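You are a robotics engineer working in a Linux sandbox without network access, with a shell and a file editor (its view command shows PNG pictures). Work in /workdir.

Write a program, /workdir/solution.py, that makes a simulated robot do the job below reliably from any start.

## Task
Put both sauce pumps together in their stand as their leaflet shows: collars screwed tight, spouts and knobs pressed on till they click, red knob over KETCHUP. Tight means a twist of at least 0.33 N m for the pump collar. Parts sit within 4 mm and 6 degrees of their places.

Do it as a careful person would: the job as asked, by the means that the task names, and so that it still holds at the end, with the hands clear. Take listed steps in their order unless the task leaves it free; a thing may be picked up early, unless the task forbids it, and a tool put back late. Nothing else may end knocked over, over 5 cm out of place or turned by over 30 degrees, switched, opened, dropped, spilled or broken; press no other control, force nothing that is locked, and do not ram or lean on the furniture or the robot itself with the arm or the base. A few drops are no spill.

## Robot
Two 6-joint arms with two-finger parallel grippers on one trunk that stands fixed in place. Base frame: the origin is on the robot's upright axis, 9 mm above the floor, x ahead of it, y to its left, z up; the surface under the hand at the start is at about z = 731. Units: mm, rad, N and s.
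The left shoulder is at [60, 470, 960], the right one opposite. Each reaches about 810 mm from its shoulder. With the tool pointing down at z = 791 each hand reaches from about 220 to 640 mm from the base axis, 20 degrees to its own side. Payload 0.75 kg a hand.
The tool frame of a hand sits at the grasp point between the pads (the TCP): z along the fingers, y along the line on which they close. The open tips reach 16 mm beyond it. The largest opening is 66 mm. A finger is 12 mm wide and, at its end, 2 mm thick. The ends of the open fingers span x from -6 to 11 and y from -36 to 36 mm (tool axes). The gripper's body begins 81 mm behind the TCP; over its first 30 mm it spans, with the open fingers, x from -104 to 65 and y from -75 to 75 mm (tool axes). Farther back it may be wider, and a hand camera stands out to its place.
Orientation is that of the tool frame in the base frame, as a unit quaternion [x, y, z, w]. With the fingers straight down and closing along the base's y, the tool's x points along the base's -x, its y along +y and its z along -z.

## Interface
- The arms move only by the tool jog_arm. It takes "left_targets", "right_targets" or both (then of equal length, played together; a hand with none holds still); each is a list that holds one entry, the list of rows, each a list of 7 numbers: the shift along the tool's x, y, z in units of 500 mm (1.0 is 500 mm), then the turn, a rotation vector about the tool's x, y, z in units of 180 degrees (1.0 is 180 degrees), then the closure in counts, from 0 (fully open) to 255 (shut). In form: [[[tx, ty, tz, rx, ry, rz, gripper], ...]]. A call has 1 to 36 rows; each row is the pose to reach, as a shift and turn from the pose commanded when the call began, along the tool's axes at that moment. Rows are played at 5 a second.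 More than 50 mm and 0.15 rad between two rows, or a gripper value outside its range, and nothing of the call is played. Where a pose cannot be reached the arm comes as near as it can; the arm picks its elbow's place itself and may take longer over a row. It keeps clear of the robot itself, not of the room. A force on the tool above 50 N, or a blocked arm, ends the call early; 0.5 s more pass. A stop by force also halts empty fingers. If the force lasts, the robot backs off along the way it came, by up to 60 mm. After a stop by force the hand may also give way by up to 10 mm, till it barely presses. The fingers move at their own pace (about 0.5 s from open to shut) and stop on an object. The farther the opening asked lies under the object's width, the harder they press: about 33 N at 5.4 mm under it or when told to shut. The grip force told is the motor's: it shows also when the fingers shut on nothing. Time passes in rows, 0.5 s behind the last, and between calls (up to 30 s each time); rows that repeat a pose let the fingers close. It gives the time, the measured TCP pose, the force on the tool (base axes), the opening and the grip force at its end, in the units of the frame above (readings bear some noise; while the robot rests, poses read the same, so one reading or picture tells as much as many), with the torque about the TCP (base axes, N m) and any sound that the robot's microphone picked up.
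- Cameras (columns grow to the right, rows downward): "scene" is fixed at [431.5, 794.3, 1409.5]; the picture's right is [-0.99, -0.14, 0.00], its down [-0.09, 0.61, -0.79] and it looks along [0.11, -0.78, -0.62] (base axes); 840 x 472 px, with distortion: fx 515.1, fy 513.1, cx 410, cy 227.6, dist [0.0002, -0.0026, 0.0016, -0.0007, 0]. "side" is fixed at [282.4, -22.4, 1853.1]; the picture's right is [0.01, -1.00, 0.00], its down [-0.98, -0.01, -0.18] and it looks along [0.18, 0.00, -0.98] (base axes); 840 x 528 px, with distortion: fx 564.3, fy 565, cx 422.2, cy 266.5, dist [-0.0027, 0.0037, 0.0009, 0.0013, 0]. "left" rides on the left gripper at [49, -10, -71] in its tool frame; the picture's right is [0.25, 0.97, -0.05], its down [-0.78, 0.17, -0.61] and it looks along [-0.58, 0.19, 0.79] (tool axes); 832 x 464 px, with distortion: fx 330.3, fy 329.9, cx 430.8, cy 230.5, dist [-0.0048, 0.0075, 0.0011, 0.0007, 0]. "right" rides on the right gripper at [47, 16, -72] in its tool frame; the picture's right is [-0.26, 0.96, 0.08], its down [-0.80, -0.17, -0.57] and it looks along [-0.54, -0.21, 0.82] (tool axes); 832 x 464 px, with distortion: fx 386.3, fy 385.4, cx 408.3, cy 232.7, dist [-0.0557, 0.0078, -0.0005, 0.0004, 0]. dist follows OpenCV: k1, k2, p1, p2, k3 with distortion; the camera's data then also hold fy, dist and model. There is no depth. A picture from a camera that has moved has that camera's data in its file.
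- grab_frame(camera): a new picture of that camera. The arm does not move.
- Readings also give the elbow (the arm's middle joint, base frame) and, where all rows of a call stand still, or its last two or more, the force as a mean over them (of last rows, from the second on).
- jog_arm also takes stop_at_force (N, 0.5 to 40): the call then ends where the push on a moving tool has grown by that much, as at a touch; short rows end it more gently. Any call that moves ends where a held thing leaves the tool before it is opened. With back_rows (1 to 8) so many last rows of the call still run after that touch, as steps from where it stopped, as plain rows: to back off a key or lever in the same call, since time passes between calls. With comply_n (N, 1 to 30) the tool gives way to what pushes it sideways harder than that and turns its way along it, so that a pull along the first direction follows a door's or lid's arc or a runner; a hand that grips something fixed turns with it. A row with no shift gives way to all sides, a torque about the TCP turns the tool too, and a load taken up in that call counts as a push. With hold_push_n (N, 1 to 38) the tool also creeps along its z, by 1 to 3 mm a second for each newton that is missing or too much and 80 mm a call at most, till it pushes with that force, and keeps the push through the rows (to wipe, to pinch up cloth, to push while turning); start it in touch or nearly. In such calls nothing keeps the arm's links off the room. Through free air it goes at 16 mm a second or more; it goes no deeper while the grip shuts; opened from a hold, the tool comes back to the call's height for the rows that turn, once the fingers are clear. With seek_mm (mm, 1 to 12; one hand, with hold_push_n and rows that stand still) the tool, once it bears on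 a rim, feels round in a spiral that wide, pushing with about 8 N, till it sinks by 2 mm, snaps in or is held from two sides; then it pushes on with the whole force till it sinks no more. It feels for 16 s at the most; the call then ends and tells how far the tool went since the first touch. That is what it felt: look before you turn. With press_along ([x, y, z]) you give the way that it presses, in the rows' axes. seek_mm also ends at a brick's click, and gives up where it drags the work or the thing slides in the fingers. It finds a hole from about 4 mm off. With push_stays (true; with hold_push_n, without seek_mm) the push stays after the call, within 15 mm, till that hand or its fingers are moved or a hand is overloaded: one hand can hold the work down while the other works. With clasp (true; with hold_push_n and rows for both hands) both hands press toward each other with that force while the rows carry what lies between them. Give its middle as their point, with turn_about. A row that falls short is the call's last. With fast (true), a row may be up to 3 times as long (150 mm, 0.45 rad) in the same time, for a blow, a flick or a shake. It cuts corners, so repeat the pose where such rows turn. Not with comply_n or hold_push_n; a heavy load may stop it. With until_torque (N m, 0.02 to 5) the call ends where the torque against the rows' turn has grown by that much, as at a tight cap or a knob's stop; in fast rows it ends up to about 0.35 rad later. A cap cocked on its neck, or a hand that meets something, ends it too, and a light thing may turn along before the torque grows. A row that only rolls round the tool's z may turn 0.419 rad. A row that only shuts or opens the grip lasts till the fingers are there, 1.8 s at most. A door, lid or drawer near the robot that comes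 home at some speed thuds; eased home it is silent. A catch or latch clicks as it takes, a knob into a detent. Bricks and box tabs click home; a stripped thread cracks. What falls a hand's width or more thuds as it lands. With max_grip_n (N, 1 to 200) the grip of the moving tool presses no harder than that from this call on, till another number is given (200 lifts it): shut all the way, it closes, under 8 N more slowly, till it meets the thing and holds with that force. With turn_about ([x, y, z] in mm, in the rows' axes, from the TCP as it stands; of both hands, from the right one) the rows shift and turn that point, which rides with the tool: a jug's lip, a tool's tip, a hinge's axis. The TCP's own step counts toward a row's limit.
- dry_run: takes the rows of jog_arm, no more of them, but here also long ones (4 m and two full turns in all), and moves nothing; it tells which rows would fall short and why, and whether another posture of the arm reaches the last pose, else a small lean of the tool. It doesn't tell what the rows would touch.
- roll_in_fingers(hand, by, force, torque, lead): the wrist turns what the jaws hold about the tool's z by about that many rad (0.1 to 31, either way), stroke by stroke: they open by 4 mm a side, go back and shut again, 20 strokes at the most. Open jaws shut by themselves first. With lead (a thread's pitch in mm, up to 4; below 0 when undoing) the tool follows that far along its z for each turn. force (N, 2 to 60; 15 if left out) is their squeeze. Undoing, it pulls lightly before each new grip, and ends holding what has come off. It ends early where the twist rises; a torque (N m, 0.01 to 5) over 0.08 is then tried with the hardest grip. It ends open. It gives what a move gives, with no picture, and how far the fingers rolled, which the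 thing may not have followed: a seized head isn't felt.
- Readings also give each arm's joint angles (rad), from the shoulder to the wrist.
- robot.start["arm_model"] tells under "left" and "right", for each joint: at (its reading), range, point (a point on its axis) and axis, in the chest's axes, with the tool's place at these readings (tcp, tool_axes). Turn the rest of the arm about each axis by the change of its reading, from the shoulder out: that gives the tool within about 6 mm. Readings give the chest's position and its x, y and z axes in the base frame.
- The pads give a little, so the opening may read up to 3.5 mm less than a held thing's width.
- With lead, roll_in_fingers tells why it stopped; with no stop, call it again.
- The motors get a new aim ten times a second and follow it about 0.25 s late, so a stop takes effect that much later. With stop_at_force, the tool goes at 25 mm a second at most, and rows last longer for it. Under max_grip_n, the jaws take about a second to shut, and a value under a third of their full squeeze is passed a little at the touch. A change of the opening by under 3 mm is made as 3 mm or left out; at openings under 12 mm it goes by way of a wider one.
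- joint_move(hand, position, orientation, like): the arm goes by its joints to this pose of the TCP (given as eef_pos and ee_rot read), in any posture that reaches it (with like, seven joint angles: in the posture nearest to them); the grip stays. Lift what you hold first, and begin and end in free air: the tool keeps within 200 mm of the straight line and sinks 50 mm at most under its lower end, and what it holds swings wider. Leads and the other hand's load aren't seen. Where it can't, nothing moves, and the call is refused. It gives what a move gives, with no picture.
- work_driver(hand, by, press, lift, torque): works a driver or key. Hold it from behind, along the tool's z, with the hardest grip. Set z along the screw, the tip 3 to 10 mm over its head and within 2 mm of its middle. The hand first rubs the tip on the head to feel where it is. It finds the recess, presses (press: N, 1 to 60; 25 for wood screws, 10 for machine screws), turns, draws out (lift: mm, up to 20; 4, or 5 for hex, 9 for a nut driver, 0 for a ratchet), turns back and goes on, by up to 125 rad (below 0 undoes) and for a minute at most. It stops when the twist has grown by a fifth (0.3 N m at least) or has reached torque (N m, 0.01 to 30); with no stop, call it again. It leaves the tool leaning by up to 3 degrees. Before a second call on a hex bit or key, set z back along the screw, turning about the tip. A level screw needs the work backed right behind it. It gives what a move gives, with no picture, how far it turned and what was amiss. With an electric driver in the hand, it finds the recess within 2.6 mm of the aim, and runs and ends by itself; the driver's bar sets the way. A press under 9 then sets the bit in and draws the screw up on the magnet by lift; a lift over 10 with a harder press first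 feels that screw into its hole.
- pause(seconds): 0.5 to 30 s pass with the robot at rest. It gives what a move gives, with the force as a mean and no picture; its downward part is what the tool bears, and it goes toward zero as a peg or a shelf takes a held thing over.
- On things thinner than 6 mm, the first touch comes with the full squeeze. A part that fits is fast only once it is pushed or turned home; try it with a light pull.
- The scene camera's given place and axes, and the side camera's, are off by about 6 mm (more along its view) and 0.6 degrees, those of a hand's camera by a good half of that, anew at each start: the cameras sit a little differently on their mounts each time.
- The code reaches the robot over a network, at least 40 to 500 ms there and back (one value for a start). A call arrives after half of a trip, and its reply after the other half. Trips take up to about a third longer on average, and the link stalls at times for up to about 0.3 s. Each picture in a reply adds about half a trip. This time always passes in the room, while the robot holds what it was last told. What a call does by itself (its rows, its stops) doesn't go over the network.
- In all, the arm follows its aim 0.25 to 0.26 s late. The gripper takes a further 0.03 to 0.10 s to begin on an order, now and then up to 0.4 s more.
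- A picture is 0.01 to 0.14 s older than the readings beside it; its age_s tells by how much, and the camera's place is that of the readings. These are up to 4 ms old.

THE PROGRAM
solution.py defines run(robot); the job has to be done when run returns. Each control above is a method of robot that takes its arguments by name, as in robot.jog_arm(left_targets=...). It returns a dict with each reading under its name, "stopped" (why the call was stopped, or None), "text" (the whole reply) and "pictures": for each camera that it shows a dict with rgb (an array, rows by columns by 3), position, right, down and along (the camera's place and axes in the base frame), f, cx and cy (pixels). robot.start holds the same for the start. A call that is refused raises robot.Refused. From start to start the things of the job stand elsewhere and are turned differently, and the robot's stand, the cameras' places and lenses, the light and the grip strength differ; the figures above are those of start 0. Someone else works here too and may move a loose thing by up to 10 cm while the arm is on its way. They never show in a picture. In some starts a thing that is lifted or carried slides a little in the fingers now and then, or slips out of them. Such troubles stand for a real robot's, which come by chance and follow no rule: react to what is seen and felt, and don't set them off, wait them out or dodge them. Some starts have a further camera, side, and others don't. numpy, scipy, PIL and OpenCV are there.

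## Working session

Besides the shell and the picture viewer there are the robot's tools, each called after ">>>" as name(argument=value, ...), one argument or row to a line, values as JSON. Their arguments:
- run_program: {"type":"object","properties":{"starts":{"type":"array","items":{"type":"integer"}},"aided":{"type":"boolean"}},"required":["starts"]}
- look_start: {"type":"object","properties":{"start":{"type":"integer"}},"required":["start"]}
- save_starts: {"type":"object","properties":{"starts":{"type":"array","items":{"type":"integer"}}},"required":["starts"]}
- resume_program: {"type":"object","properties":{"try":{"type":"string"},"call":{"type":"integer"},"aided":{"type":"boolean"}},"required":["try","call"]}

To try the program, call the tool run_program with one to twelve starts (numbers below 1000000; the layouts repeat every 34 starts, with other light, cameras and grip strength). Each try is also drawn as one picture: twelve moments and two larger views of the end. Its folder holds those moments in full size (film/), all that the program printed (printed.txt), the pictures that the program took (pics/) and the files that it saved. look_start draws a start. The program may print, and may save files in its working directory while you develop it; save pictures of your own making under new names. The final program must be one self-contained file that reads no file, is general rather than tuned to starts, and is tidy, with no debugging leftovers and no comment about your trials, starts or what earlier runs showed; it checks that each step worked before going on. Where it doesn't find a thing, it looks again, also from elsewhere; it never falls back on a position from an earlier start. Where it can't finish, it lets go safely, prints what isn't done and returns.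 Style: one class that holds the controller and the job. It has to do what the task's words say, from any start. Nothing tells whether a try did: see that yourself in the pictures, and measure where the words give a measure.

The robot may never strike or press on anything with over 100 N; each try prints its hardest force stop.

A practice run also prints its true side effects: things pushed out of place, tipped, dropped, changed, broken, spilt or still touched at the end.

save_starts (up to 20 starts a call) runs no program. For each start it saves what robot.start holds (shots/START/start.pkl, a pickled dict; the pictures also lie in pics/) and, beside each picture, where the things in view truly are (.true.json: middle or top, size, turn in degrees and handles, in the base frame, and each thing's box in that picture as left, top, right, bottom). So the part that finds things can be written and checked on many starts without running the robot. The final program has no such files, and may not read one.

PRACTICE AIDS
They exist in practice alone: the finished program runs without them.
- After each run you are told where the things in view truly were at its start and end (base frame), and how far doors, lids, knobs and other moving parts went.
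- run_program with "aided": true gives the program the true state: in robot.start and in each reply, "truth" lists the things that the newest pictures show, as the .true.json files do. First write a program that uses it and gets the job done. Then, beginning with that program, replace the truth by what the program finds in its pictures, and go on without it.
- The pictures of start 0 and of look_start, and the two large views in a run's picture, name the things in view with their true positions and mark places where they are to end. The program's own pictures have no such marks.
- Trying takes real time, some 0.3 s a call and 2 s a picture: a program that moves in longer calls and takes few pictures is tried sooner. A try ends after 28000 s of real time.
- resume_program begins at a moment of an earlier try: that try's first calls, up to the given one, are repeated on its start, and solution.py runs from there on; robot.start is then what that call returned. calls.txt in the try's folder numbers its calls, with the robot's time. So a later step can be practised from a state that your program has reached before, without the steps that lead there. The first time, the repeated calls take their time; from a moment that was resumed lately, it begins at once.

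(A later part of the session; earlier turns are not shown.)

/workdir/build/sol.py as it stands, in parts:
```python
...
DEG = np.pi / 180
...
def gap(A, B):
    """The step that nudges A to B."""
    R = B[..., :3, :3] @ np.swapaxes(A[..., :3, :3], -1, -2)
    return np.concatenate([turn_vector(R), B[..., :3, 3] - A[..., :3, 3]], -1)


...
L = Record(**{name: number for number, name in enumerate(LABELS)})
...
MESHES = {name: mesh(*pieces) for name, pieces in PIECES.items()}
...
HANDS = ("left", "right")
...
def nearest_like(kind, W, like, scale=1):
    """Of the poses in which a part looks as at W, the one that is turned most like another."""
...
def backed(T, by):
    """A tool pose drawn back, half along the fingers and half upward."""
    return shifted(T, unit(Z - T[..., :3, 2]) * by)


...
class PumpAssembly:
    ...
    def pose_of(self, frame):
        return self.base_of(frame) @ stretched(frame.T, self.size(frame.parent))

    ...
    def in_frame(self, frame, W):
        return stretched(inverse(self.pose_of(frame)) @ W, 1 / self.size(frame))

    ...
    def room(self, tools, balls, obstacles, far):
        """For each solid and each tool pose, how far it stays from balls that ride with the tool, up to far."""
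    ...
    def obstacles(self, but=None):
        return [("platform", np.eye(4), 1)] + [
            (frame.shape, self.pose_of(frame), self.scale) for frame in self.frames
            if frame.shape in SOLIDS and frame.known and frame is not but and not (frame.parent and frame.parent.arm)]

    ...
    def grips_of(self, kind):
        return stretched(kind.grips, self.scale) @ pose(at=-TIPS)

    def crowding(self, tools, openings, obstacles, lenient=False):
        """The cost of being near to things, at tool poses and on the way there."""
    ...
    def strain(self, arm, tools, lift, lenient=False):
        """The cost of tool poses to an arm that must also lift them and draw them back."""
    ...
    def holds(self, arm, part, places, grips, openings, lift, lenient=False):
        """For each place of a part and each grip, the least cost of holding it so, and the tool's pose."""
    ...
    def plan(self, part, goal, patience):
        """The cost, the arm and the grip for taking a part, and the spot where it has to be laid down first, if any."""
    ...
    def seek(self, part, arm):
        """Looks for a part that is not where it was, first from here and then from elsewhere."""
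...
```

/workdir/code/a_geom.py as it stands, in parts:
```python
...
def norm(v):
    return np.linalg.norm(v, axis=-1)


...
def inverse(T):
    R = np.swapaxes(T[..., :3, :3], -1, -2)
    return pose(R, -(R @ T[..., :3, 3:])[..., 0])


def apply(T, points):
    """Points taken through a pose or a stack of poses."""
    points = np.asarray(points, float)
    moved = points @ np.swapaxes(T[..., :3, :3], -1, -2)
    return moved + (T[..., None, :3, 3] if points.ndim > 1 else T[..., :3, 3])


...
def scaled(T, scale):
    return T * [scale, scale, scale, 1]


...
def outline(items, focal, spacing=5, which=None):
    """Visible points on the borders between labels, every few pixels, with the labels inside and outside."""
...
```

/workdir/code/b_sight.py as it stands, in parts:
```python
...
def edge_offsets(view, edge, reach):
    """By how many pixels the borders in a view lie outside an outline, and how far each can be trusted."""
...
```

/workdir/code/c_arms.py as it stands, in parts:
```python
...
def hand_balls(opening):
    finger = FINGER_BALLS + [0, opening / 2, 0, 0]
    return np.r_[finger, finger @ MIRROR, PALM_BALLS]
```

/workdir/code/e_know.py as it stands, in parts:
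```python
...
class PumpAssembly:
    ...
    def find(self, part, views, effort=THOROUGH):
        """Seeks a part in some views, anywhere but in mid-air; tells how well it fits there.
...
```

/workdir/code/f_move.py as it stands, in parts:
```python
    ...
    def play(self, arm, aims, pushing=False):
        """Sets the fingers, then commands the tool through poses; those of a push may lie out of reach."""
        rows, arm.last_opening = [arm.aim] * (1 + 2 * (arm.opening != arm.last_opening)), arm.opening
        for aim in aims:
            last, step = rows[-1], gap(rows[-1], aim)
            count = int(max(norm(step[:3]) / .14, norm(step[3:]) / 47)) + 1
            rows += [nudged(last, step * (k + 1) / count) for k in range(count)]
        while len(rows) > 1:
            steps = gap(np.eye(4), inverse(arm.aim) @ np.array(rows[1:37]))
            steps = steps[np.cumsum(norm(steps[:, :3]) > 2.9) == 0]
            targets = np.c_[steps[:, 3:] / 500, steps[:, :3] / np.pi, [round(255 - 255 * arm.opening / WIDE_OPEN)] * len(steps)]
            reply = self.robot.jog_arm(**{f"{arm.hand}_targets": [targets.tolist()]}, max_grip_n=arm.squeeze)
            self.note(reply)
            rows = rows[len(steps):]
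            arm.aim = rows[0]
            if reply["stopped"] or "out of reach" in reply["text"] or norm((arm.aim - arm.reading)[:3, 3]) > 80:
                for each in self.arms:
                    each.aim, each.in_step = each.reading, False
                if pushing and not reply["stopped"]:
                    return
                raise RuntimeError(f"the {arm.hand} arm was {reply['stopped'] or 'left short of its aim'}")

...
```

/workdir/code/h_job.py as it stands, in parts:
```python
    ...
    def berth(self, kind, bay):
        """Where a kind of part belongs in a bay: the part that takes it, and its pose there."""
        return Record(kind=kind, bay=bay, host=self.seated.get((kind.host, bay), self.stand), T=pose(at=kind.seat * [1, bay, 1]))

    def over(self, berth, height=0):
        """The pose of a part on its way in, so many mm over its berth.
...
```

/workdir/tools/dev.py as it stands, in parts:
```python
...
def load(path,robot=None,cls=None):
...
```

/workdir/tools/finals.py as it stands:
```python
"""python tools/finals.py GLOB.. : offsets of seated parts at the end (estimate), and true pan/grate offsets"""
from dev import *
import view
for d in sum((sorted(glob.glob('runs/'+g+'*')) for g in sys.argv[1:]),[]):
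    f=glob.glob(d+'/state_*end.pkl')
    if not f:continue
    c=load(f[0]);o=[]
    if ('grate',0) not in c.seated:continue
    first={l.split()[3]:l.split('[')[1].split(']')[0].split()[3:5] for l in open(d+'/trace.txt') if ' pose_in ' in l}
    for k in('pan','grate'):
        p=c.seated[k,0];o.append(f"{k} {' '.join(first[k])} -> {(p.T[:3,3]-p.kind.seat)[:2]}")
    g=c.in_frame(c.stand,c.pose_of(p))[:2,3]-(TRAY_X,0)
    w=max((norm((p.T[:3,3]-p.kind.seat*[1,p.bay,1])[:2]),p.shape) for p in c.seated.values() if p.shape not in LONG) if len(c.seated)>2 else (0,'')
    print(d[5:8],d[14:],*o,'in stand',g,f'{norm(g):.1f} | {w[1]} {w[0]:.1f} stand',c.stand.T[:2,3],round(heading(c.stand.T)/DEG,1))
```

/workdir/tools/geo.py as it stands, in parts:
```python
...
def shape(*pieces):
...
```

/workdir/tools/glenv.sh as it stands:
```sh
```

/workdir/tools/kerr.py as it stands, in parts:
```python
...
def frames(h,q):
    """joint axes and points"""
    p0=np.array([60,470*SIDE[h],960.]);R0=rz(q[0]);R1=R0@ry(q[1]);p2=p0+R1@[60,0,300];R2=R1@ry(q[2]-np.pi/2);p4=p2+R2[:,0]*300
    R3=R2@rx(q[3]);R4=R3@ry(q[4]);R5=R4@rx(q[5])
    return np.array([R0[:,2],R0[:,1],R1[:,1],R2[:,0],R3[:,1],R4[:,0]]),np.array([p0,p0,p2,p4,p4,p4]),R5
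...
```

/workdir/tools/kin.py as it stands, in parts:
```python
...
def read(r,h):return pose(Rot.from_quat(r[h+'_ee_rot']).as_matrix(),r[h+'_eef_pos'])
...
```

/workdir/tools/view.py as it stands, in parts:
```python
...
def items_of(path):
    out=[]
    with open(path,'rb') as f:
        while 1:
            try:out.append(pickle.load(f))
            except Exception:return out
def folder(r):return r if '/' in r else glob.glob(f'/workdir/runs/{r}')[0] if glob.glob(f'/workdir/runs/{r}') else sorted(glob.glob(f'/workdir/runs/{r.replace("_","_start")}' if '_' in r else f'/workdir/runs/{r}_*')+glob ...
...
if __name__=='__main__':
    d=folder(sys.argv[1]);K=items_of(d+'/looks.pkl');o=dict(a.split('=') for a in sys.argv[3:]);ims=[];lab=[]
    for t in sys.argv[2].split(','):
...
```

```bash
cd /workdir && . tools/env.sh; cat > /tmp/t1.py <<'E'
from dev import *
from sol import *
np.set_printoptions(precision=1,suppress=True,linewidth=170)
c=load('runs/037_start297/state_0833_seek.pkl')
p=c.frames[32];p.known=True;k=p.kind
print(p.T, c.scale)
grips,jaws=c.grips_of(k.holds),k.holds.jaws
own=k.holds.costs+c.crowding(grips,jaws,[(k.name,np.eye(4),c.scale)],shutting=False)/2
W=c.pose_of(p);tools=W@grips
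for arm in c.arms:
    s=c.strain(arm,tools,35)
    ok=np.flatnonzero(np.isfinite(s+own));print(arm.hand,len(ok))
    rows=[]
    for i in ok:
        r={}
        for th in c.obstacles(p):
            m=min(c.room(backed(tools[[i]],b),hand_balls(jaws[i,sh]*c.scale),[th],12).min()+2*sh for b,sh in[(0,0),(14,0),(34,0),(0,1)])
            if m<3:r[th[0]]=round(float(m),1)
        rows.append((min(r.values(),default=3),i,r))
    for m,i,r in sorted(rows,key=lambda x:-x[0])[:14]:print(i,jaws[i],r,'z',tools[i][:3,2],'y',tools[i][:3,1],round(s[i],1),round(own[i],1))
E
python /tmp/t1.py; cat code/c_arms.py | sed -n 60,108p
```

```text
[[   0.5    0.1    0.9  -58.9]
 [  -0.9    0.1    0.5 -436.5]
 [  -0.    -1.     0.2   -4.9]
 [   0.     0.     0.     1. ]] 0.9827661890764933
left 0
right 115
303 [27.8 17. ] {'ground': -0.2} z [-0.   0.3 -0.9] y [-0.6  0.8  0.3] 0.1 1.3
723 [27.8 17. ] {'ground': -0.2} z [-0.   0.3 -0.9] y [ 0.6 -0.8 -0.3] 0.9 1.3
301 [27.8 17. ] {'ground': -0.3} z [-0.2  0.3 -1. ] y [-0.6  0.8  0.3] 0.1 1.4
725 [27.8 17. ] {'ground': -0.3} z [-0.2  0.3 -1. ] y [ 0.6 -0.8 -0.3] 0.9 1.4
300 [35. 17.] {'ground': -0.5} z [-0.2  0.3 -1. ] y [-0.6  0.8  0.3] 0.1 0.4
724 [35. 17.] {'ground': -0.5} z [-0.2  0.3 -1. ] y [ 0.6 -0.8 -0.3] 0.9 0.4
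923 [17.7  9.3] {'ground': -0.6, 'mat': -0.5} z [-0.1  0.5 -0.8] y [-0.8 -0.5 -0.2] 1.0 9.3
973 [17.7  9.3] {'ground': -0.1, 'mat': -0.7} z [-0.1  0.4 -0.9] y [0.8 0.5 0.2] 0.2 9.1
298 [35. 17.] {'ground': -1.0} z [-0.3  0.1 -0.9] y [-0.6  0.8  0.3] 0.2 0.7
299 [27.8 17. ] {'ground': -1.0} z [-0.3  0.1 -0.9] y [-0.6  0.8  0.3] 0.2 1.8
726 [35. 17.] {'ground': -1.0} z [-0.3  0.1 -0.9] y [ 0.6 -0.8 -0.3] 1.1 0.7
727 [27.8 17. ] {'ground': -1.0} z [-0.3  0.1 -0.9] y [ 0.6 -0.8 -0.3] 1.1 1.9
302 [35. 17.] {'ground': -1.2} z [-0.   0.3 -0.9] y [-0.6  0.8  0.3] 0.1 0.2
722 [35. 17.] {'ground': -1.2} z [-0.   0.3 -0.9] y [ 0.6 -0.8 -0.3] 0.9 0.2


def joint_line(stops, step=.025):
    """Joint angles every few steps on straight lines through some stops."""
    stops = np.array(stops)
    way = np.r_[0, np.cumsum(norm(np.diff(stops, axis=0) * [1, 1, .7, .35, .35, .25]) + 1e-9)]
    marks = np.linspace(0, way[-1], int(way[-1] / step) + 2)
    return np.transpose([np.interp(marks, way, angles) for angles in stops.T])


def eased(rows):
    """The shares of a way that a few more than so many rows cover, starting and ending slowly."""
    steps = np.arange(int(rows + 1.7)) + .5
    steps = np.minimum(steps, steps[::-1]).clip(None, 1.7)
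    return np.cumsum(steps) / steps.sum()


def tool_axes(azimuth, tilt, bank=0):
    """The tool leaning from straight down toward an azimuth, with the camera on its near side."""
    return about(Z, azimuth) @ about(X, bank) @ about(Y, -np.asarray(tilt, float)) @ DOWN


def balls_in(x0, x1, y0, y1, z0, z1, radius):
    """Balls (x, y, z, radius) that fill a box, with a little to spare."""
    rows = [np.linspace(a + radius, b - radius, max(round((b - a) / radius / 1.5), 1))
            for a, b in ((x0, x1), (y0, y1), (z0, z1))]
    return [(*centre, radius * 1.15 + 3) for centre in itertools.product(*rows)]


def finger_balls():
    found, levels = [], [-64, -50, -39.5, 16.7]
    for z in (16.7, 14, 11, 7.5, 3.5, -1, -6, -12, -19, -27, -36, -46, -56, -66):
        spare = max(10 - z, 0) / 25
        x0, x1 = np.interp(z, levels, [-24, -27, -21.9, -1.8]), np.interp(z, levels, [26, 28, 19, 8.3])
        faces = np.interp(z, levels, [8.9, 7, 5.65, .16]), np.interp(z, levels, [24.6, 24.6, 24.6, 1.15])
        found += [(x, y, z + .109 * y, spare) for x in np.linspace(x0, x1, 3) for y in faces[z > 12:]]
    return np.array(found)


FINGER_BALLS = finger_balls()
PALM_BALLS = np.array(balls_in(-27, 27, -75, 75, -108, -80, 14) + balls_in(-104, -24, -23, 23, -145, -100, 20)
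                      + balls_in(-30, 30, -32, 32, -230, -108, 27) + balls_in(27, 65, -24, 24, -111, -72, 10))


def hand_balls(opening):
    finger = FINGER_BALLS + [0, opening / 2, 0, 0]
    return np.r_[finger, finger @ MIRROR, PALM_BALLS]
```

```bash
cd /workdir && . tools/env.sh; for f in runs/*/trace.txt; do n=$(grep -c " edge_in grate" $f); [ $n -gt 0 ] && { echo "$f $n"; grep "pose_in grate" $f | awk '{$2="";print}' | cut -c1-70 | head -6; }; done; cat > /tmp/t2.py <<'E'
from dev import *
from sol import *
import glob
np.set_printoptions(precision=1,suppress=True,linewidth=170)
for f in sorted(glob.glob('runs/037_start262/state_*seek.pkl'))[1:9]:
    c=load(f)
    p=c.frames[24];p.known=True;k=p.kind;b=c.berth(k,0)
    pl=c.plan(p,c.over(b,k.drop)[None],6)
    print(f[-14:],gap(b.T,nearest_like(k,c.in_frame(b.host,c.pose_of(p)),b.T))/([DEG]*3+[1]*3),round(pl.cost,1),pl.arm.hand,pl.grip,pl.spot is None)
E
python /tmp/t2.py
```

```text
runs/027_start171/trace.txt 11
57  pose_in grate [ -0.3 -1. -0.2 -52.1 -265.3 -11.1] 0.58823529411764
86  pose_in grate [ 2.9 -1.5 0.9 0.7 20.3 6. ] 0.6774193548387096
100  pose_in grate [ 3.5 -2. 1.1 1.3 20.3 4.9] 0.6954022988505747
111  pose_in grate [14.9 4.9 1.2 0.8 19.7 3.3] 0.5365853658536586
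116  pose_in grate [11.7 4.4 8.2 -3.4 20.7 12.8] 0.7169811320754716
137  pose_in grate [ 3.5 -2. 1.3 1.8 20.3 4.5] 0.7423312883435583
runs/027_start174/trace.txt 3
70  pose_in grate [ -1.1 -1.8 -11.7 -84.6 -325. -5.8] None
100  pose_in grate [ 2.7 -1.4 0.1 2.8 2.6 6.1] 0.7696629213483146
123  pose_in grate [ 2.7 -1.2 -0.5 2.1 3.1 5.8] 0.6666666666666666
141  pose_in grate [ 2.4 -1.9 -0.2 1.4 2.8 5.2] 0.6451612903225806
156  pose_in grate [-0.3 -0.9 0.1 0.4 -0.6 1.2] 0.8394160583941606
runs/027_start175/trace.txt 1
108  pose_in grate [ -0.3 -0.7 0.1 -48.7 -265.5 -10.6] None
136  pose_in grate [ -4.1 -1. -0.3 1.9 -44.5 7.8] 0.6146341463414634
165  pose_in grate [-0.8 -2.2 0.9 1.8 -3.2 -0.1] 0.6848484848484848
runs/037_start262/trace.txt 13
51  pose_in grate [ -0.4 -1.3 -9.2 -80.4 -246.4 -11. ] None
72  pose_in grate [ -0.3 -13.5 -0. -12.5 42.7 5.3] 0.7647058823529411
88  pose_in grate [ 3.3 -3.9 -0. -6.9 42.3 6. ] 0.5021645021645021
103  pose_in grate [ 1.6 -5. -0.9 -4.4 42.6 1.9] 0.5806451612903226
117  pose_in grate [ 2.8 -3.8 -0.3 -6.4 41.5 5.1] 0.6382978723404256
143  pose_in grate [ 3.6 -3.5 0.1 -7. 39.9 5.5] 0.6321243523316062
_0082_seek.pkl [ -0.2 -13.5   0.2 -10.   41.8   5.7] 5.4 right 239 True
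_0097_seek.pkl [ 2.7 -4.7 -0.4 -5.5 42.6  5.1] inf left 0 True
_0110_seek.pkl [ 1.1 -5.5 -2.  -2.3 42.1  2.4] inf left 0 True
_0117_seek.pkl [ 2.8 -3.8 -0.3 -5.7 42.1  5.2] inf left 0 True
_0134_seek.pkl [ 3.4 -1.   0.9 -6.5 40.9  5.2] inf left 0 True
_0152_seek.pkl [ 2.5 -4.6 -0.5 -5.4 39.8  4.8] inf left 0 True
_0167_seek.pkl [ 2.7 -4.2 -0.4 -6.  39.7  5.1] inf left 0 True
_0182_seek.pkl [ 3.5 -3.5 -0.1 -6.2 40.4  5.5] inf left 0 True
```

```bash
cd /workdir && . tools/env.sh; grep -n "plunger" code/a_geom.py; sed -n '/def edge_offsets/,/^def [a-d,f-z]/p' code/b_sight.py; for r in 264 297; do n=$(grep "xx insert.*spring" runs/037_start$r/trace.txt | awk '{print $1}' | head -1); ts_ 037_$r $((n-26)) $((n+16)) 130; echo; done | head -64
```

```text
241:    "plunger": [lathe([(None, 0), (7.8, 0), (10.3, 2.5), (10.3, 13), (5.9, 13), (5.9, 71.5), (4.5, 73), (None, 73)],
def edge_offsets(view, edge, reach):
    """By how many pixels the borders in a view lie outside an outline, and how far each can be trusted."""
    steps, each = reach[:, None] * np.linspace(-1, 1, 42), np.arange(len(reach))
    points = (edge.P[:, :2] / edge.P[:, 2:])[:, None] + edge.normal[:, None] * steps[..., None] / view.focal
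    found = ALIKE[labels_at(view, points)]
    beyond = ALIKE[labels_at(view, points[:, 1:] + edge.normal[:, None] * 1.5 / view.focal)]
    inside = found == edge.inside[:, None]
    expected = (found[:, 1:] == edge.outside[:, None]) | (beyond == edge.outside[:, None])
    likely = expected | (np.maximum(beyond, found[:, 1:]) <= L.holder) & (edge.inside[:, None] > L.holder)
    middles = (steps[:, 1:] + steps[:, :-1]) / 2
    doubt = np.where(inside[:, :-1] & ~inside[:, 1:] & likely, np.abs(middles) + ~expected * reach[:, None] / 2, np.inf)
    best = doubt.argmin(1)
    trust = np.isfinite(doubt[each, best]) * np.where(expected[each, best], 1, .4)
    hidden = (found[:, 14:28] == BEYOND) | (found[:, 14:28] == L.robot) & (edge.inside[:, None] != L.robot)
    return middles[each, best], trust, hidden.any(1)


341 look L R stand 0.88 spr37:0.68 held [572. 7.9 887.3] tilt 0.8 yaw -41.0
342 glide L [569. 10.9 924. ] t39 a-40 err [0.2 0.2 -0.6] F [11.4 -9.5 -0.1] w 18.0
344 look L R stand 0.86 spr37:0.73 held [572.5 8.1 875.1] tilt 0.5 yaw -40.8
345 glide L [568.7 10.9 913.6] t40 a-40 err [1.8 -1.3 5.8] F [2.4 -2.9 6.2] w 18.0
345 wiggle L [568.2 11.3 914.5] t40 a-41
348 look L R stand 0.72 lid28:0.20 bar29:0.16 spr37:0.64 held [573.6 7.3 871.2] tilt 0.0 yaw -40.5
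349 glide L [568.4 11.2 923.9] t41 a-41 err [-0.5 0.7 -4.6] F [3.2 -3.8 -2.4] w 18.0
350 glide L [568.4 11.2 923.9] t41 a-41 err [-0.3 -0.7 -1.6] F [9.8 -9.3 -0.9] w 18.0
351 glide L [568.4 11.2 923.9] t41 a-41 err [-0. -0.5 0.2] F [4.9 -4.5 -3.3] w 18.0
353 look L R stand 0.71 lid28:0.22 bar29:0.13 spr37:0.72 held [572.5 7.5 876.1] tilt 0.2 yaw -40.5
354 glide L [568.2 11.2 913.4] t41 a-41 err [1. -0.2 6.5] F [2.4 -1.4 5.8] w 18.0
354 wiggle L [567.8 11.5 914.9] t42 a-41
357 look L R stand 0.70 lid28:0.11 bar29:0.06 spr37:0.59 held [573.2 6.4 871.9] tilt 0.7 yaw -40.6
358 glide L [567.9 11.4 923.4] t42 a-40 err [-0.5 -0. -1.3] F [-4.2 2.6 -2.2] w 18.0
360 look L R stand 0.69 lid28:0.09 bar29:0.09 spr37:0.54 held [571.9 7.6 874. ] tilt 0.1 yaw -40.7
361 glide L [567.8 11.4 913.2] t42 a-40 err [0.9 -0.9 6.5] F [-0.7 -0.6 5.2] w 18.0
361 wiggle L [567.4 11.6 914.7] t43 a-40
364 look L R stand 0.70 lid28:0.09 bar29:0.08 spr37:0.58 held [572.4 7.5 871.9] tilt 1.2 yaw -40.5
364 xx insert RuntimeError('the spring does not go in')
364 recover
365 glide L [567.2 11.9 939.6] t43 a-40 err [0.2 0.2 1.5] F [3.1 -3.6 -3.3] w 18.0
365 insert L spring#1
369 look L R stand 0.86 spr37:0.65 held [571.9 7.7 887.6] tilt 0.6 yaw -40.5
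370 glide L [569.1 7.4 923.4] t42 a-40 err [0.3 2.3 0.2] F [-6.6 7.9 -0.2] w 18.0
371 glide L [569.1 7.4 923.4] t42 a-40 err [-0.7 0.3 -0.8] F [-7.2 7.5 -0.6] w 18.0
373 look L R stand 0.86 spr37:0.62 held [573.2 4.4 874.8] tilt 0.5 yaw -41.2
374 glide L [569. 7.5 913. ] t43 a-40 err [0.6 -2.5 6.2] F [0.3 -1.3 6.1] w 18.0
374 wiggle L [568.6 8. 914.2] t43 a-41
377 look L R stand 0.72 lid28:0.24 bar29:0.25 spr37:0.62 held [571.8 4.9 862. ] tilt 0.8 yaw -41.5
378 glide L [569.3 7.4 894.3] t44 a-41 err [-0.2 -0.3 0.3] F [-0.4 -0.2 2.2] w 18.0
379 open_to L 35.78 -> 36.0
379 rise 1 [7. 6.2 5.5]
380 glide L [557. 17.4 930.9] t44 a-40 err [0.7 0.7 -0.9] F [8. -7.3 -1.6] w 36.0
380 check_seat spring#37 L right

337 look R L stand 0.86 spr37:0.69 held [586.3 -19.1 887.9] tilt 1.9 yaw 48.7
338 glide R [584.8 -21.1 924.5] t40 a50 err [-0.3 -0.9 -2.4] F [11.7 9.3 -1.8] w 18.3
339 glide R [584.8 -21.1 924.5] t40 a50 err [-0.1 -0.6 0.3] F [-5.6 -3.8 -1.6] w 18.3
341 look R L stand 0.85 spr37:0.60 held [587.3 -19.2 876.3] tilt 0.4 yaw 48.8
342 glide R [584.7 -21.1 913.6] t41 a50 err [1.8 0.4 7.4] F [-1. -0.8 6.1] w 18.3
342 wiggle R [584.4 -21.5 916. ] t41 a49
345 look R L stand 0.80 lid28:0.48 bar29:0.18 spr37:0.64 held [587.9 -18.2 872.1] tilt 2.2 yaw 48.3
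346 glide R [585.2 -20.5 924.6] t40 a49 err [-0.4 -1.2 -0.2] F [-10.3 -8.2 0.1] w 18.3
347 glide R [585.2 -20.5 924.6] t40 a49 err [-0.4 -0.4 -0.7] F [-10. -8.5 -0.1] w 18.3
349 look R L stand 0.82 bar29:0.49 spr37:0.68 held [587.1 -18.8 875.5] tilt 0.4 yaw 48.9
350 glide R [585.3 -20.4 913.8] t39 a49 err [0.8 0. 6.9] F [-1.4 -2. 5.1] w 18.3
350 wiggle R [584.9 -20.9 915.6] t40 a49
353 look R L stand 0.76 lid28:0.25 bar29:0.15 spr37:0.41 held [588.7 -16.5 872. ] tilt 2.2 yaw 48.9
354 glide R [585.4 -20.2 924.6] t38 a49 err [-0. -0.6 -1.2] F [-9.7 -9.6 -1. ] w 18.3
356 look R L stand 0.78 lid28:0.24 bar29:0.22 spr37:0.73 held [587.4 -19.3 874.8] tilt 0.6 yaw 48.9
357 glide R [585.4 -20.3 924.6] t39 a49 err [-0.1 0.3 -0.8] F [-6.3 -4.9 -0.4] w 18.3
359 look R L stand 0.77 lid28:0.27 bar29:0.19 spr37:0.60 held [587.2 -18.3 875.3] tilt 0.5 yaw 49.0
360 glide R [585.4 -20.3 913.8] t39 a49 err [0.5 0.9 6.7] F [8.6 7.2 3.4] w 18.3
360 wiggle R [584.9 -20.9 915.4] t40 a49
363 look R L stand 0.78 lid28:0.28 bar29:0.17 spr37:0.54 held [587.8 -17.7 872. ] tilt 1.2 yaw 48.9
363 xx insert RuntimeError('the spring does not go in')
363 recover
364 glide R [585.1 -20.8 940.3] t41 a49 err [-0.8 -0.6 -2.4] F [0.8 -0.4 -3.5] w 18.3
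364 insert R spring#-1
364 park left
369 look R L stand 0.88 spr37:0.69 held [588.4 -18.7 886.6] tilt 1.1 yaw 33.2
370 glide R [585.5 -17.7 924.7] t38 a34 err [0.5 0.4 -0.7] F [-7.4 -5.6 -0.5] w 18.3
372 look R L stand 0.90 spr37:0.82 held [587.9 -15.9 875.2] tilt 0.7 yaw 33.3
373 glide R [585.2 -17.6 913.9] t39 a34 err [0.2 -0.9 2.8] F [9.6 8.5 -0.4] w 18.3
```

```bash
cd /workdir && . tools/env.sh; sed -n '/^def develop/,/^def pixels_at/p' code/b_sight.py | head -40; sed -n 236,250p code/a_geom.py; sed -n '/^def outline/,/^def [a-n,p-z]/p' code/*.py | tail -8; grep -n "def run" -A42 tools/dev.py | cut -c1-220; grep -n "^QUIET" -A3 tools/dev.py | cut -c1-900
```

```text
def develop(net, picture):
    """A view: the picture as a pinhole camera would take it, with its labels."""
    rgb, focal, cx, cy = np.ascontiguousarray(picture["rgb"], "u1"), picture["f"], picture["cx"], picture["cy"]
    real, ideal = (np.array([[focal, 0, cx], [0, fy, cy], [0, 0, 1]]) for fy in (picture.get("fy", focal), focal))
    distortion = np.array(picture.get("dist", np.zeros(5)), float)
    maps = cv2.initUndistortRectifyMap(real, distortion, None, ideal, rgb.shape[1::-1], cv2.CV_32FC1)
    rgb = cv2.remap(rgb, *maps, cv2.INTER_CUBIC, borderMode=cv2.BORDER_REPLICATE)
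    quarters = round(np.arctan2(picture["right"][2], -picture["down"][2]) / (90 * DEG))
    labels = np.rot90(segment(net, np.rot90(rgb, quarters)), -quarters)
    labels = np.pad(np.where(labels == L.mustard, L.ketchup, labels)[3:-3, 3:-3], 3, constant_values=BEYOND)
    return Record(rgb=rgb, labels=labels, focal=focal, centre=np.array([cx, cy]), camera=None,
                  depth=np.broadcast_to(1e4, labels.shape))


def pixels_at(view, points):
                  (SOCKET_X, 0), n=20)],
    "barrel": [lathe([(None, 0), (11.5, 0), (13.7, 3), (13.7, 85), (17.5, 85), (17.5, 95), (12, 95), (12, 6), (None, 6)],
                     [L.barrel] * 3 + [L.flange] * 3 + [L.bore] * 2)],
    "ball": [lathe([(8.06 * np.sin(a), 8 - 8.06 * np.cos(a)) for a in np.linspace(0, np.pi, 11)], L.ball, n=20)],
    "spring": [lathe([(None, .5), (9.7, .5), (9.7, 49.5), (None, 49.5)], [L.spring_end, L.spring, L.spring_end], n=20)],
    "plunger": [lathe([(None, 0), (7.8, 0), (10.3, 2.5), (10.3, 13), (5.9, 13), (5.9, 71.5), (4.5, 73), (None, 73)],
                      [L.piston] * 4 + [L.rod] * 3, n=20)],
    "collar": [lathe([(20.5, 0), (23.9, 0), (24.4, 3), (24.4, 23), (22.1, 26.5), (6.8, 26.5), (6.8, 23), (20.5, 23),
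                      (20.5, 0)], [L.collar] * 4 + [L.collar_top] + [L.collar_in] * 3)],
    "knob": [lathe([(None, 0), (13.9, 0), (13.9, 14), (21, 15), (21, 27), (18.1, 30), (None, 30)],
                   [L.stem] * 2 + [L.knob] * 2 + [L.knob_top] * 2)],
    "spout": [lathe([(None, 0), (3.5, 0), (4.6, 1.5), (4.6, 14.3), (8.5, 14.3), (8.5, 33), (None, 33)],
                    [L.plug] * 3 + [L.hub] * 3, n=20),
              pipe([(0, 33), (0, 42.3), (-.6, 46.7), (-2.5, 49.8), (-5.7, 51.7), (-10, 52.3), (-50.6, 52.3), (-55, 51.6),
                    (-58.5, 49.6), (-60.9, 46.4), (-62.2, 42), (-63.4, 33.7)], 4.65, L.tube)],

CHANNELS = (32, 48, 80, 96, 96)
COLOUR_MIX = np.array([[1.4, 8, 0], [1.4, -8, -8], [1.4, 0, 8]], "f")
ROOM_GREY = np.array([174., 171, 164])
BEYOND = 255


def load_net():
128:def run(robot):
129-    t0=time.process_time();open('code.py.txt','w').write(open('/workdir/build/sol.py').read().split('\nWEIGHTS = ')[0])
130-    if robot.start.get('time',0)>0:
131-        here=os.getcwd().split('_start')[1].split('_')[0]
132-        path=[p for p in OPT['states'] if p.split('_start')[1].split('/')[0].split('_')[0]==here][0];R=Logged(robot,int(path.split('state_')[1][:4]));c=load('/workdir/runs/'+path,R,Dev)
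133-    else:R=Logged(robot);c=Dev(R)
134-    R.c=c
135-    try:
136-        if OPT.get('script'):exec(open('/workdir/'+OPT['script']).read(),{**globals(),'c':c,'R':R})
137-        else:c.run()
138-    except SystemExit as e:R.say(e);print(e)
139-    except Exception:R.say(traceback.format_exc());print(traceback.format_exc()[-400:])
140-    save(c,f'state_{R.n:04}_end.pkl');print(f'calls {R.n} time {R.t:.0f} cpu {time.process_time()-t0:.0f} seated {len(c.seated)}')
78:QUIET=set('''keep_track surround set_upright clearance unexplained scatter look_from get_clear loose blur neighbour in_the_way take onlookers point_ahead scale add_part listen add_frame loosen size angles base_of pose_of in_world in_frame hang twists belief believe in_sight fit take_in look ground guesses lay note_pose note play drive reach
79- cruise trace room obstacles load apart routes grips_of crowding strain holds spots berth over stir check_grip grips_well advance check_held make_room run pictures persist steps seat pose_in fetch lower_in'''.split())
80-class Dev(PumpAssembly):
81-    def steps(c):return [(k,b) for k,b in super().steps() if not((k.name,b) in c.seated and c.seated[k.name,b].home) and k.name not in OPT.get('skip',[]) and b*OPT.get('bay',0)>=0]
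```

```bash
cd /workdir && . tools/env.sh; cat > /tmp/t3.py <<'E'
from view import *
import collections
names={v:k for k,v in vars(L).items() if isinstance(v,(int,np.integer))} if not hasattr(L,'__members__') else {int(v):k for k,v in L.__members__.items()}
for r in ('037_264','037_271','037_249','037_265','037_269','037_250','037_297'):
    K=items_of(folder(r)+'/looks.pkl');acc=collections.defaultdict(list)
    for k in K:
        if k['name'] not in HANDS:continue
        Ci=inverse(k['C']);p=k['pic']
        which=[i for i,x in enumerate(k['frames']) if x[0]=='plunger' and 0<(Ci@x[1])[2,3]<260]
        if not which:continue
        lab=k['labels'] if k['labels'].ndim==2 and k['labels'].shape[1]>1 else cv2.imdecode(k['labels'],0)
        v=Record(labels=lab,focal=p['f'],centre=np.array([p['cx'],p['cy']]))
        items=[(MESHES[x[0]],scaled(Ci@x[1],x[2])) for x in k['frames']]
        e=outline(items,p['f'],4,which)
        if not len(e.P):continue
        zoom=p['f']/e.P[:,2];off,tr,hid=edge_offsets(v,e,2.5*zoom+1)
        for i in which:
            M=items[i][1];loc=apply(np.linalg.inv(M),e.P);ax=M[:2,2]/norm(M[:2,2])
            own=(e.item==i)&(tr>0)&~hid&(loc[:,2]>16)&(loc[:,2]<69)
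            side=np.sign(np.cross(M[:3,2],M[:3,3])@(e.P-M[:3,3]).T)
            a,b=own&(side>0),own&(side<0)
            if a.sum()>4 and b.sum()>4:acc['near' if zoom[own].mean()>2.5 else 'far'].append((np.median(off[a]/zoom[a])+np.median(off[b]/zoom[b]))/2)
    print(r,{k:(len(v),round(float(np.median(v)),2),round(float(np.std(v)),2)) for k,v in acc.items()})
E
python /tmp/t3.py
```

```text
037_264 {'near': (20, 0.0, 0.14), 'far': (23, 0.0, 0.26)}
037_271 {'near': (94, 0.0, 0.16), 'far': (41, 0.14, 0.25)}
037_249 {'far': (66, -0.07, 0.21), 'near': (94, -0.07, 0.22)}
037_265 {'far': (41, 0.12, 0.29), 'near': (70, 0.0, 0.13)}
037_269 {'far': (58, 0.07, 0.2), 'near': (77, -0.07, 0.17)}
037_250 {'far': (67, 0.04, 0.25), 'near': (75, -0.0, 0.14)}
037_297 {'near': (72, -0.0, 0.15), 'far': (42, 0.06, 0.19)}
```

```bash
cd /workdir && . tools/env.sh; grep "xx" runs/037_start249/trace.txt | cut -c1-90; n=$(grep "xx" runs/037_start249/trace.txt | grep short | awk '{print $1}' | head -1); tr_ 037_249 $((n-4)) $((n+6)) 170 | head -30; python - <<'E'
from view import *
C=items_of('/workdir/runs/037_start249/calls.pkl')
for c in C:
    s=str(c)
    if 'out of reach' in s:
        i=s.find('out of reach');print(s[:30],s[max(i-150,0):i+200])
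E
python tools/finals.py '037_*' 2>&1 | cut -c1-250 | tail -30
```

```text
 522  832.5    xx screw RuntimeError('the right arm was left short of its aim')
 555  897.8    xx screw RuntimeError('the right arm was left short of its aim')
 630 1032.4      xx open_to RuntimeError('the right arm was left short of its aim')
 630 1032.4     xx withdraw RuntimeError('the right arm was left short of its aim')
 630 1032.4    xx screw RuntimeError('the right arm was left short of its aim')
 919 1535.5       xx hop Refused('it found no way there; nothing moved')
519 open_to R 0.00 -> 45.6
520 sweep -76 20 0 0.21 [-5.5 -6.6 8.5] 45.6 [0.5 1.2 1.5 6.5]
521 look R stand 0.81 col36:0.81
521 collar 1.06 [-0.3 0.3 6.8] [0.8 1.4 0. ] 0.8064516129032258 0.8863636363636364 stand [0.7 -0.1] 0.2
522 xx screw RuntimeError('the R arm was L short of its aim')
522 recover
523 hop R [629. -46.9 890.7] t51 a-1 err [2.9 -9.9 -0.1] 
524 glide R [616. -46.6 913.4] t51 a-1 err [1.6 -1.3 0.7] [-0.5 -0.4 0. ] F [11.6 12.3 -1.3] Mz 0.1 w 55.8
524 real 22.6
524 screw collar#36
524 widest_swing collar#36
524 -> {arm=right grip=[-2.8 0. 21.7] t45 a0 first=1.23 last=0.04}
524 park left
525 hop L [562. 86.8 984.1] t27 a-72 err [-0.3 -3.5 -0.7] 
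526 travel L [358.7 439.9 1092.3] t22 a-6 err [1.2 0. -0.5] 
527 travel R [617.9 -55.8 903.6] t45 a37 err [-2.5 -0.4 -3. ] 
528 look R stand 0.86 col36:0.97
(522, 'jog_arm', {'right_targe : 55.8\nright_grasp_force: 0.0\nright_joint angles: [0.817, 1.114, 0.0, 0.55, -0.815, 0.927, 1.155]\nright_elbow: [261.9, -254.9, 1039.1]\nright hand out of reach, approached as far as the arm can: row 1 (row 1: the arm is stretched; short by 0.0 mm and 0.052 rad)\nright joints allow a turn about the tool's z of: [1.92, -4.189]\nchest position: [-0
(555, 'jog_arm', {'right_targe  55.8\nright_grasp_force: 0.1\nright_joint angles: [0.792, 1.145, 0.0, 0.459, -0.646, 0.965, 0.963]\nright_elbow: [269.1, -258.1, 1030.0]\nright hand out of reach, approached as far as the arm can: row 1 (row 1: the arm is stretched; short by 0.0 mm and 0.052 rad)\nright joints allow a turn about the tool's z of: [2.094, -4.014]\nchest position: [-
(630, 'jog_arm', {'right_targe h: 56.2\nright_grasp_force: 0.1\nright_joint angles: [0.71, 0.941, 0.0, 0.941, -0.55, 0.429, 0.665]\nright_elbow: [270.9, -289.2, 1088.9]\nright hand out of reach, approached as far as the arm can: row 1 (row 1: the arm can't take that pose from this posture; short by 0.0 mm and 0.052 rad)\nright joints allow a turn about the tool's z of: [2.269, -
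037 249 pan -0.5 -0.8 -> [ 0.3 -1.8] grate -0.7 -0.1 -> [ 0.2 -0.5] in stand [ 0.5 -2.3] 2.4 | jar 2.5 stand [0.2 0.3] 0.1
037 250 pan 0.2 0. -> [-0.2  0.2] grate -1.4 -0.9 -> [-0.8 -1.6] in stand [-1.  -1.4] 1.7 | lid 1.4 stand [-0.1 -0.2] -0.3
037 264 pan -0.1 -0.4 -> [ 0.5 -0.6] grate -0.5 -1.1 -> [ 0.4 -1.3] in stand [ 1. -2.] 2.2 | lid 2.3 stand [ 0.4 -0.3] -0.0
037 265 pan 0.2 -0.3 -> [-0.4 -1.1] grate -1.8 -0.5 -> [-1.1 -0.4] in stand [-1.5 -1.5] 2.1 | jar 1.7 stand [ 0.  -0.7] -0.2
037 269 pan -0.1 -0.5 -> [-0.  -1.2] grate -0.8 -1.7 -> [ 0.2 -2. ] in stand [ 0.2 -3.3] 3.3 | lid 2.0 stand [ 0.7 -0.1] 0.0
037 271 pan 0.9 0.2 -> [ 1.1 -0.4] grate -0.7 -0.4 -> [ 0.1 -0.5] in stand [ 1.3 -0.9] 1.6 | lid 3.7 stand [0.6 0.7] 0.0
037 297 pan 0.9 -0.3 -> [ 0.1 -1.3] grate -1.2 -1.2 -> [-0.7 -1.6] in stand [-0.6 -2.9] 3.0 | lid 2.1 stand [0.5 0. ] 0.1
```

```bash
cd /workdir && . tools/env.sh; python tools/finals.py '030_*' 2>&1 | cut -c1-100; python tools/finals.py '029_*' 2>&1 | cut -c1-100; cat tools/finals.py | head -30; python - <<'E'
from view import *
import re,collections
seen=collections.Counter()
for f in glob.glob('/workdir/runs/0[23]*/calls.pkl'):
    s=open(f,'rb').read().decode('latin1')
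    for m in re.findall(r'as far as the arm can: ([^(]*)',s):seen[m]+=1
print(seen)
E
sed -n 1,30p code/a_geom.py
```

```text
030 204 pan 0.6 -0.3 -> [ 0.4 -0.2] grate -1.5 -0.3 -> [-0.5 -0.6] in stand [-0.  -0.8] 0.8 | jar 2.
030 206 pan 0.3 0.6 -> [0.1 0.7] grate -1.3 -0.6 -> [-0.4 -0.9] in stand [-0.2 -0.2] 0.3 | lid 1.2 s
030 209 pan 0.8 0.4 -> [-0.3  0.4] grate -1. -0.7 -> [-0.2 -1. ] in stand [-0.4 -0.6] 0.7 | plunger 
030 212 pan 0.1 -0.2 -> [-0.9 -0.2] grate -2.1 -1. -> [-1.7 -1.4] in stand [-2.5 -1.6] 2.9 | jar 1.5
030 214 pan -0.9 0.2 -> [-1.  -1.7] grate -1.4 -1.3 -> [-1.5 -1.4] in stand [-2.5 -3.1] 4.0 | lid 1.
030 215 pan 0.3 0.1 -> [-0.1 -0.3] grate -1.4 -1.3 -> [-0.  -1.6] in stand [-0.1 -1.9] 1.9 | lid 18.
030 218 pan 0.2 0. -> [-0.   0.2] grate -1.6 -0.3 -> [-1.3 -0.6] in stand [-1.2 -0.4] 1.3 | lid 2.7 
030 220 pan -1.2 0.7 -> [-0.1  0.4] grate -0.3 -1. -> [ 0.3 -1.6] in stand [ 0.2 -1.3] 1.3 | barrel 
030 223 pan 0.2 -0.1 -> [-0.4  0.4] grate -1.5 -0.8 -> [-0.7 -1. ] in stand [-1.1 -0.6] 1.3 | plunge
030 226 pan -0.2 -0.2 -> [-0.8 -0.8] grate -2.2 -0.7 -> [-1.8 -0.9] in stand [-2.5 -1.6] 3.0 | jar 1
030 232 pan 0.2 -0.1 -> [ 1.2 -0.9] grate 0.6 0.6 -> [0.9 1.3] in stand [2.1 0.4] 2.2 | lid 2.1 stan
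030 233 pan -0.3 -0.1 -> [-0.  -1.3] grate -1.1 0.1 -> [-0.6  0.8] in stand [-0.6 -0.6] 0.8 | barrel
029 176 pan 0.9 0.8 -> [-0.2  0.9] grate -1.6 -0.2 -> [-0.4 -0.9] in stand [-0.6  0. ] 0.6 | jar 3.5
029 177 pan -0.2 -0. -> [ 0.4 -1.3] grate 0.1 -1.3 -> [ 0.7 -1.3] in stand [ 1.1 -2.6] 2.8 | jar 1.9
029 178 pan -0.1 -0.5 -> [0.1 0.3] grate -1. -0.9 -> [-0.3 -1.3] in stand [-0.1 -1. ] 1.0 | jar 1.1 
029 180 pan -0.4 0.5 -> [ 0.1 -1.1] grate -0.5 -1.1 -> [ 0.3 -1. ] in stand [ 0.5 -2.1] 2.1 | jar 2.
029 184 pan 1.2 -0. -> [-0.2 -0. ] grate -1.4 0.4 -> [-0.5 -0.5] in stand [-0.7 -0.5] 0.8 | lid 1.9 
029 187 pan 0.1 0.1 -> [-0.  -0.1] grate -1.1 -0.2 -> [-0.6  0. ] in stand [-0.6 -0. ] 0.6 | lid 3.1
029 191 pan 0.2 -0.1 -> [-0.3 -0.4] grate -1.7 -0.5 -> [-1.2 -0.5] in stand [-1.5 -0.9] 1.7 | jar 3.
029 200 pan -0.4 -0.6 -> [-0.9 -0.8] grate -2.9 -0.3 -> [-1.9  0. ] in stand [-2.7 -0.8] 2.8 | jar 2
"""python tools/finals.py GLOB.. : offsets of seated parts at the end (estimate), and true pan/grate offsets"""
from dev import *
import view
for d in sum((sorted(glob.glob('runs/'+g+'*')) for g in sys.argv[1:]),[]):
    f=glob.glob(d+'/state_*end.pkl')
    if not f:continue
    c=load(f[0]);o=[]
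    if ('grate',0) not in c.seated:continue
    first={l.split()[3]:l.split('[')[1].split(']')[0].split()[3:5] for l in open(d+'/trace.txt') if ' pose_in ' in l}
    for k in('pan','grate'):
        p=c.seated[k,0];o.append(f"{k} {' '.join(first[k])} -> {(p.T[:3,3]-p.kind.seat)[:2]}")
    g=c.in_frame(c.stand,c.pose_of(p))[:2,3]-(TRAY_X,0)
    w=max((norm((p.T[:3,3]-p.kind.seat*[1,p.bay,1])[:2]),p.shape) for p in c.seated.values() if p.shape not in LONG) if len(c.seated)>2 else (0,'')
    print(d[5:8],d[14:],*o,'in stand',g,f'{norm(g):.1f} | {w[1]} {w[0]:.1f} stand',c.stand.T[:2,3],round(heading(c.stand.T)/DEG,1))
Counter({'row 1 ': 3})
"""Puts two sauce pumps together in their stand with a two-armed robot.

A small convolutional net names the piece of a part that each pixel shows. Meshes of the parts are fitted to
these maps, which gives the poses of the parts, of what is in the hands and of the hands themselves.
Lengths are in mm, angles in rad, and poses are 4 x 4 matrices.
"""
import base64
import contextlib
import io
import itertools
import lzma
from types import SimpleNamespace as Record

import cv2
import numpy as np
from scipy.spatial.transform import Rotation

# ---------------------------------------------------------------------------------------------------- poses

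X, Y, Z = np.eye(3)
DEG = np.pi / 180


def norm(v):
    return np.linalg.norm(v, axis=-1)


def unit(v):
    return np.asarray(v, float) / (norm(v)[..., None] + 1e-12)
```

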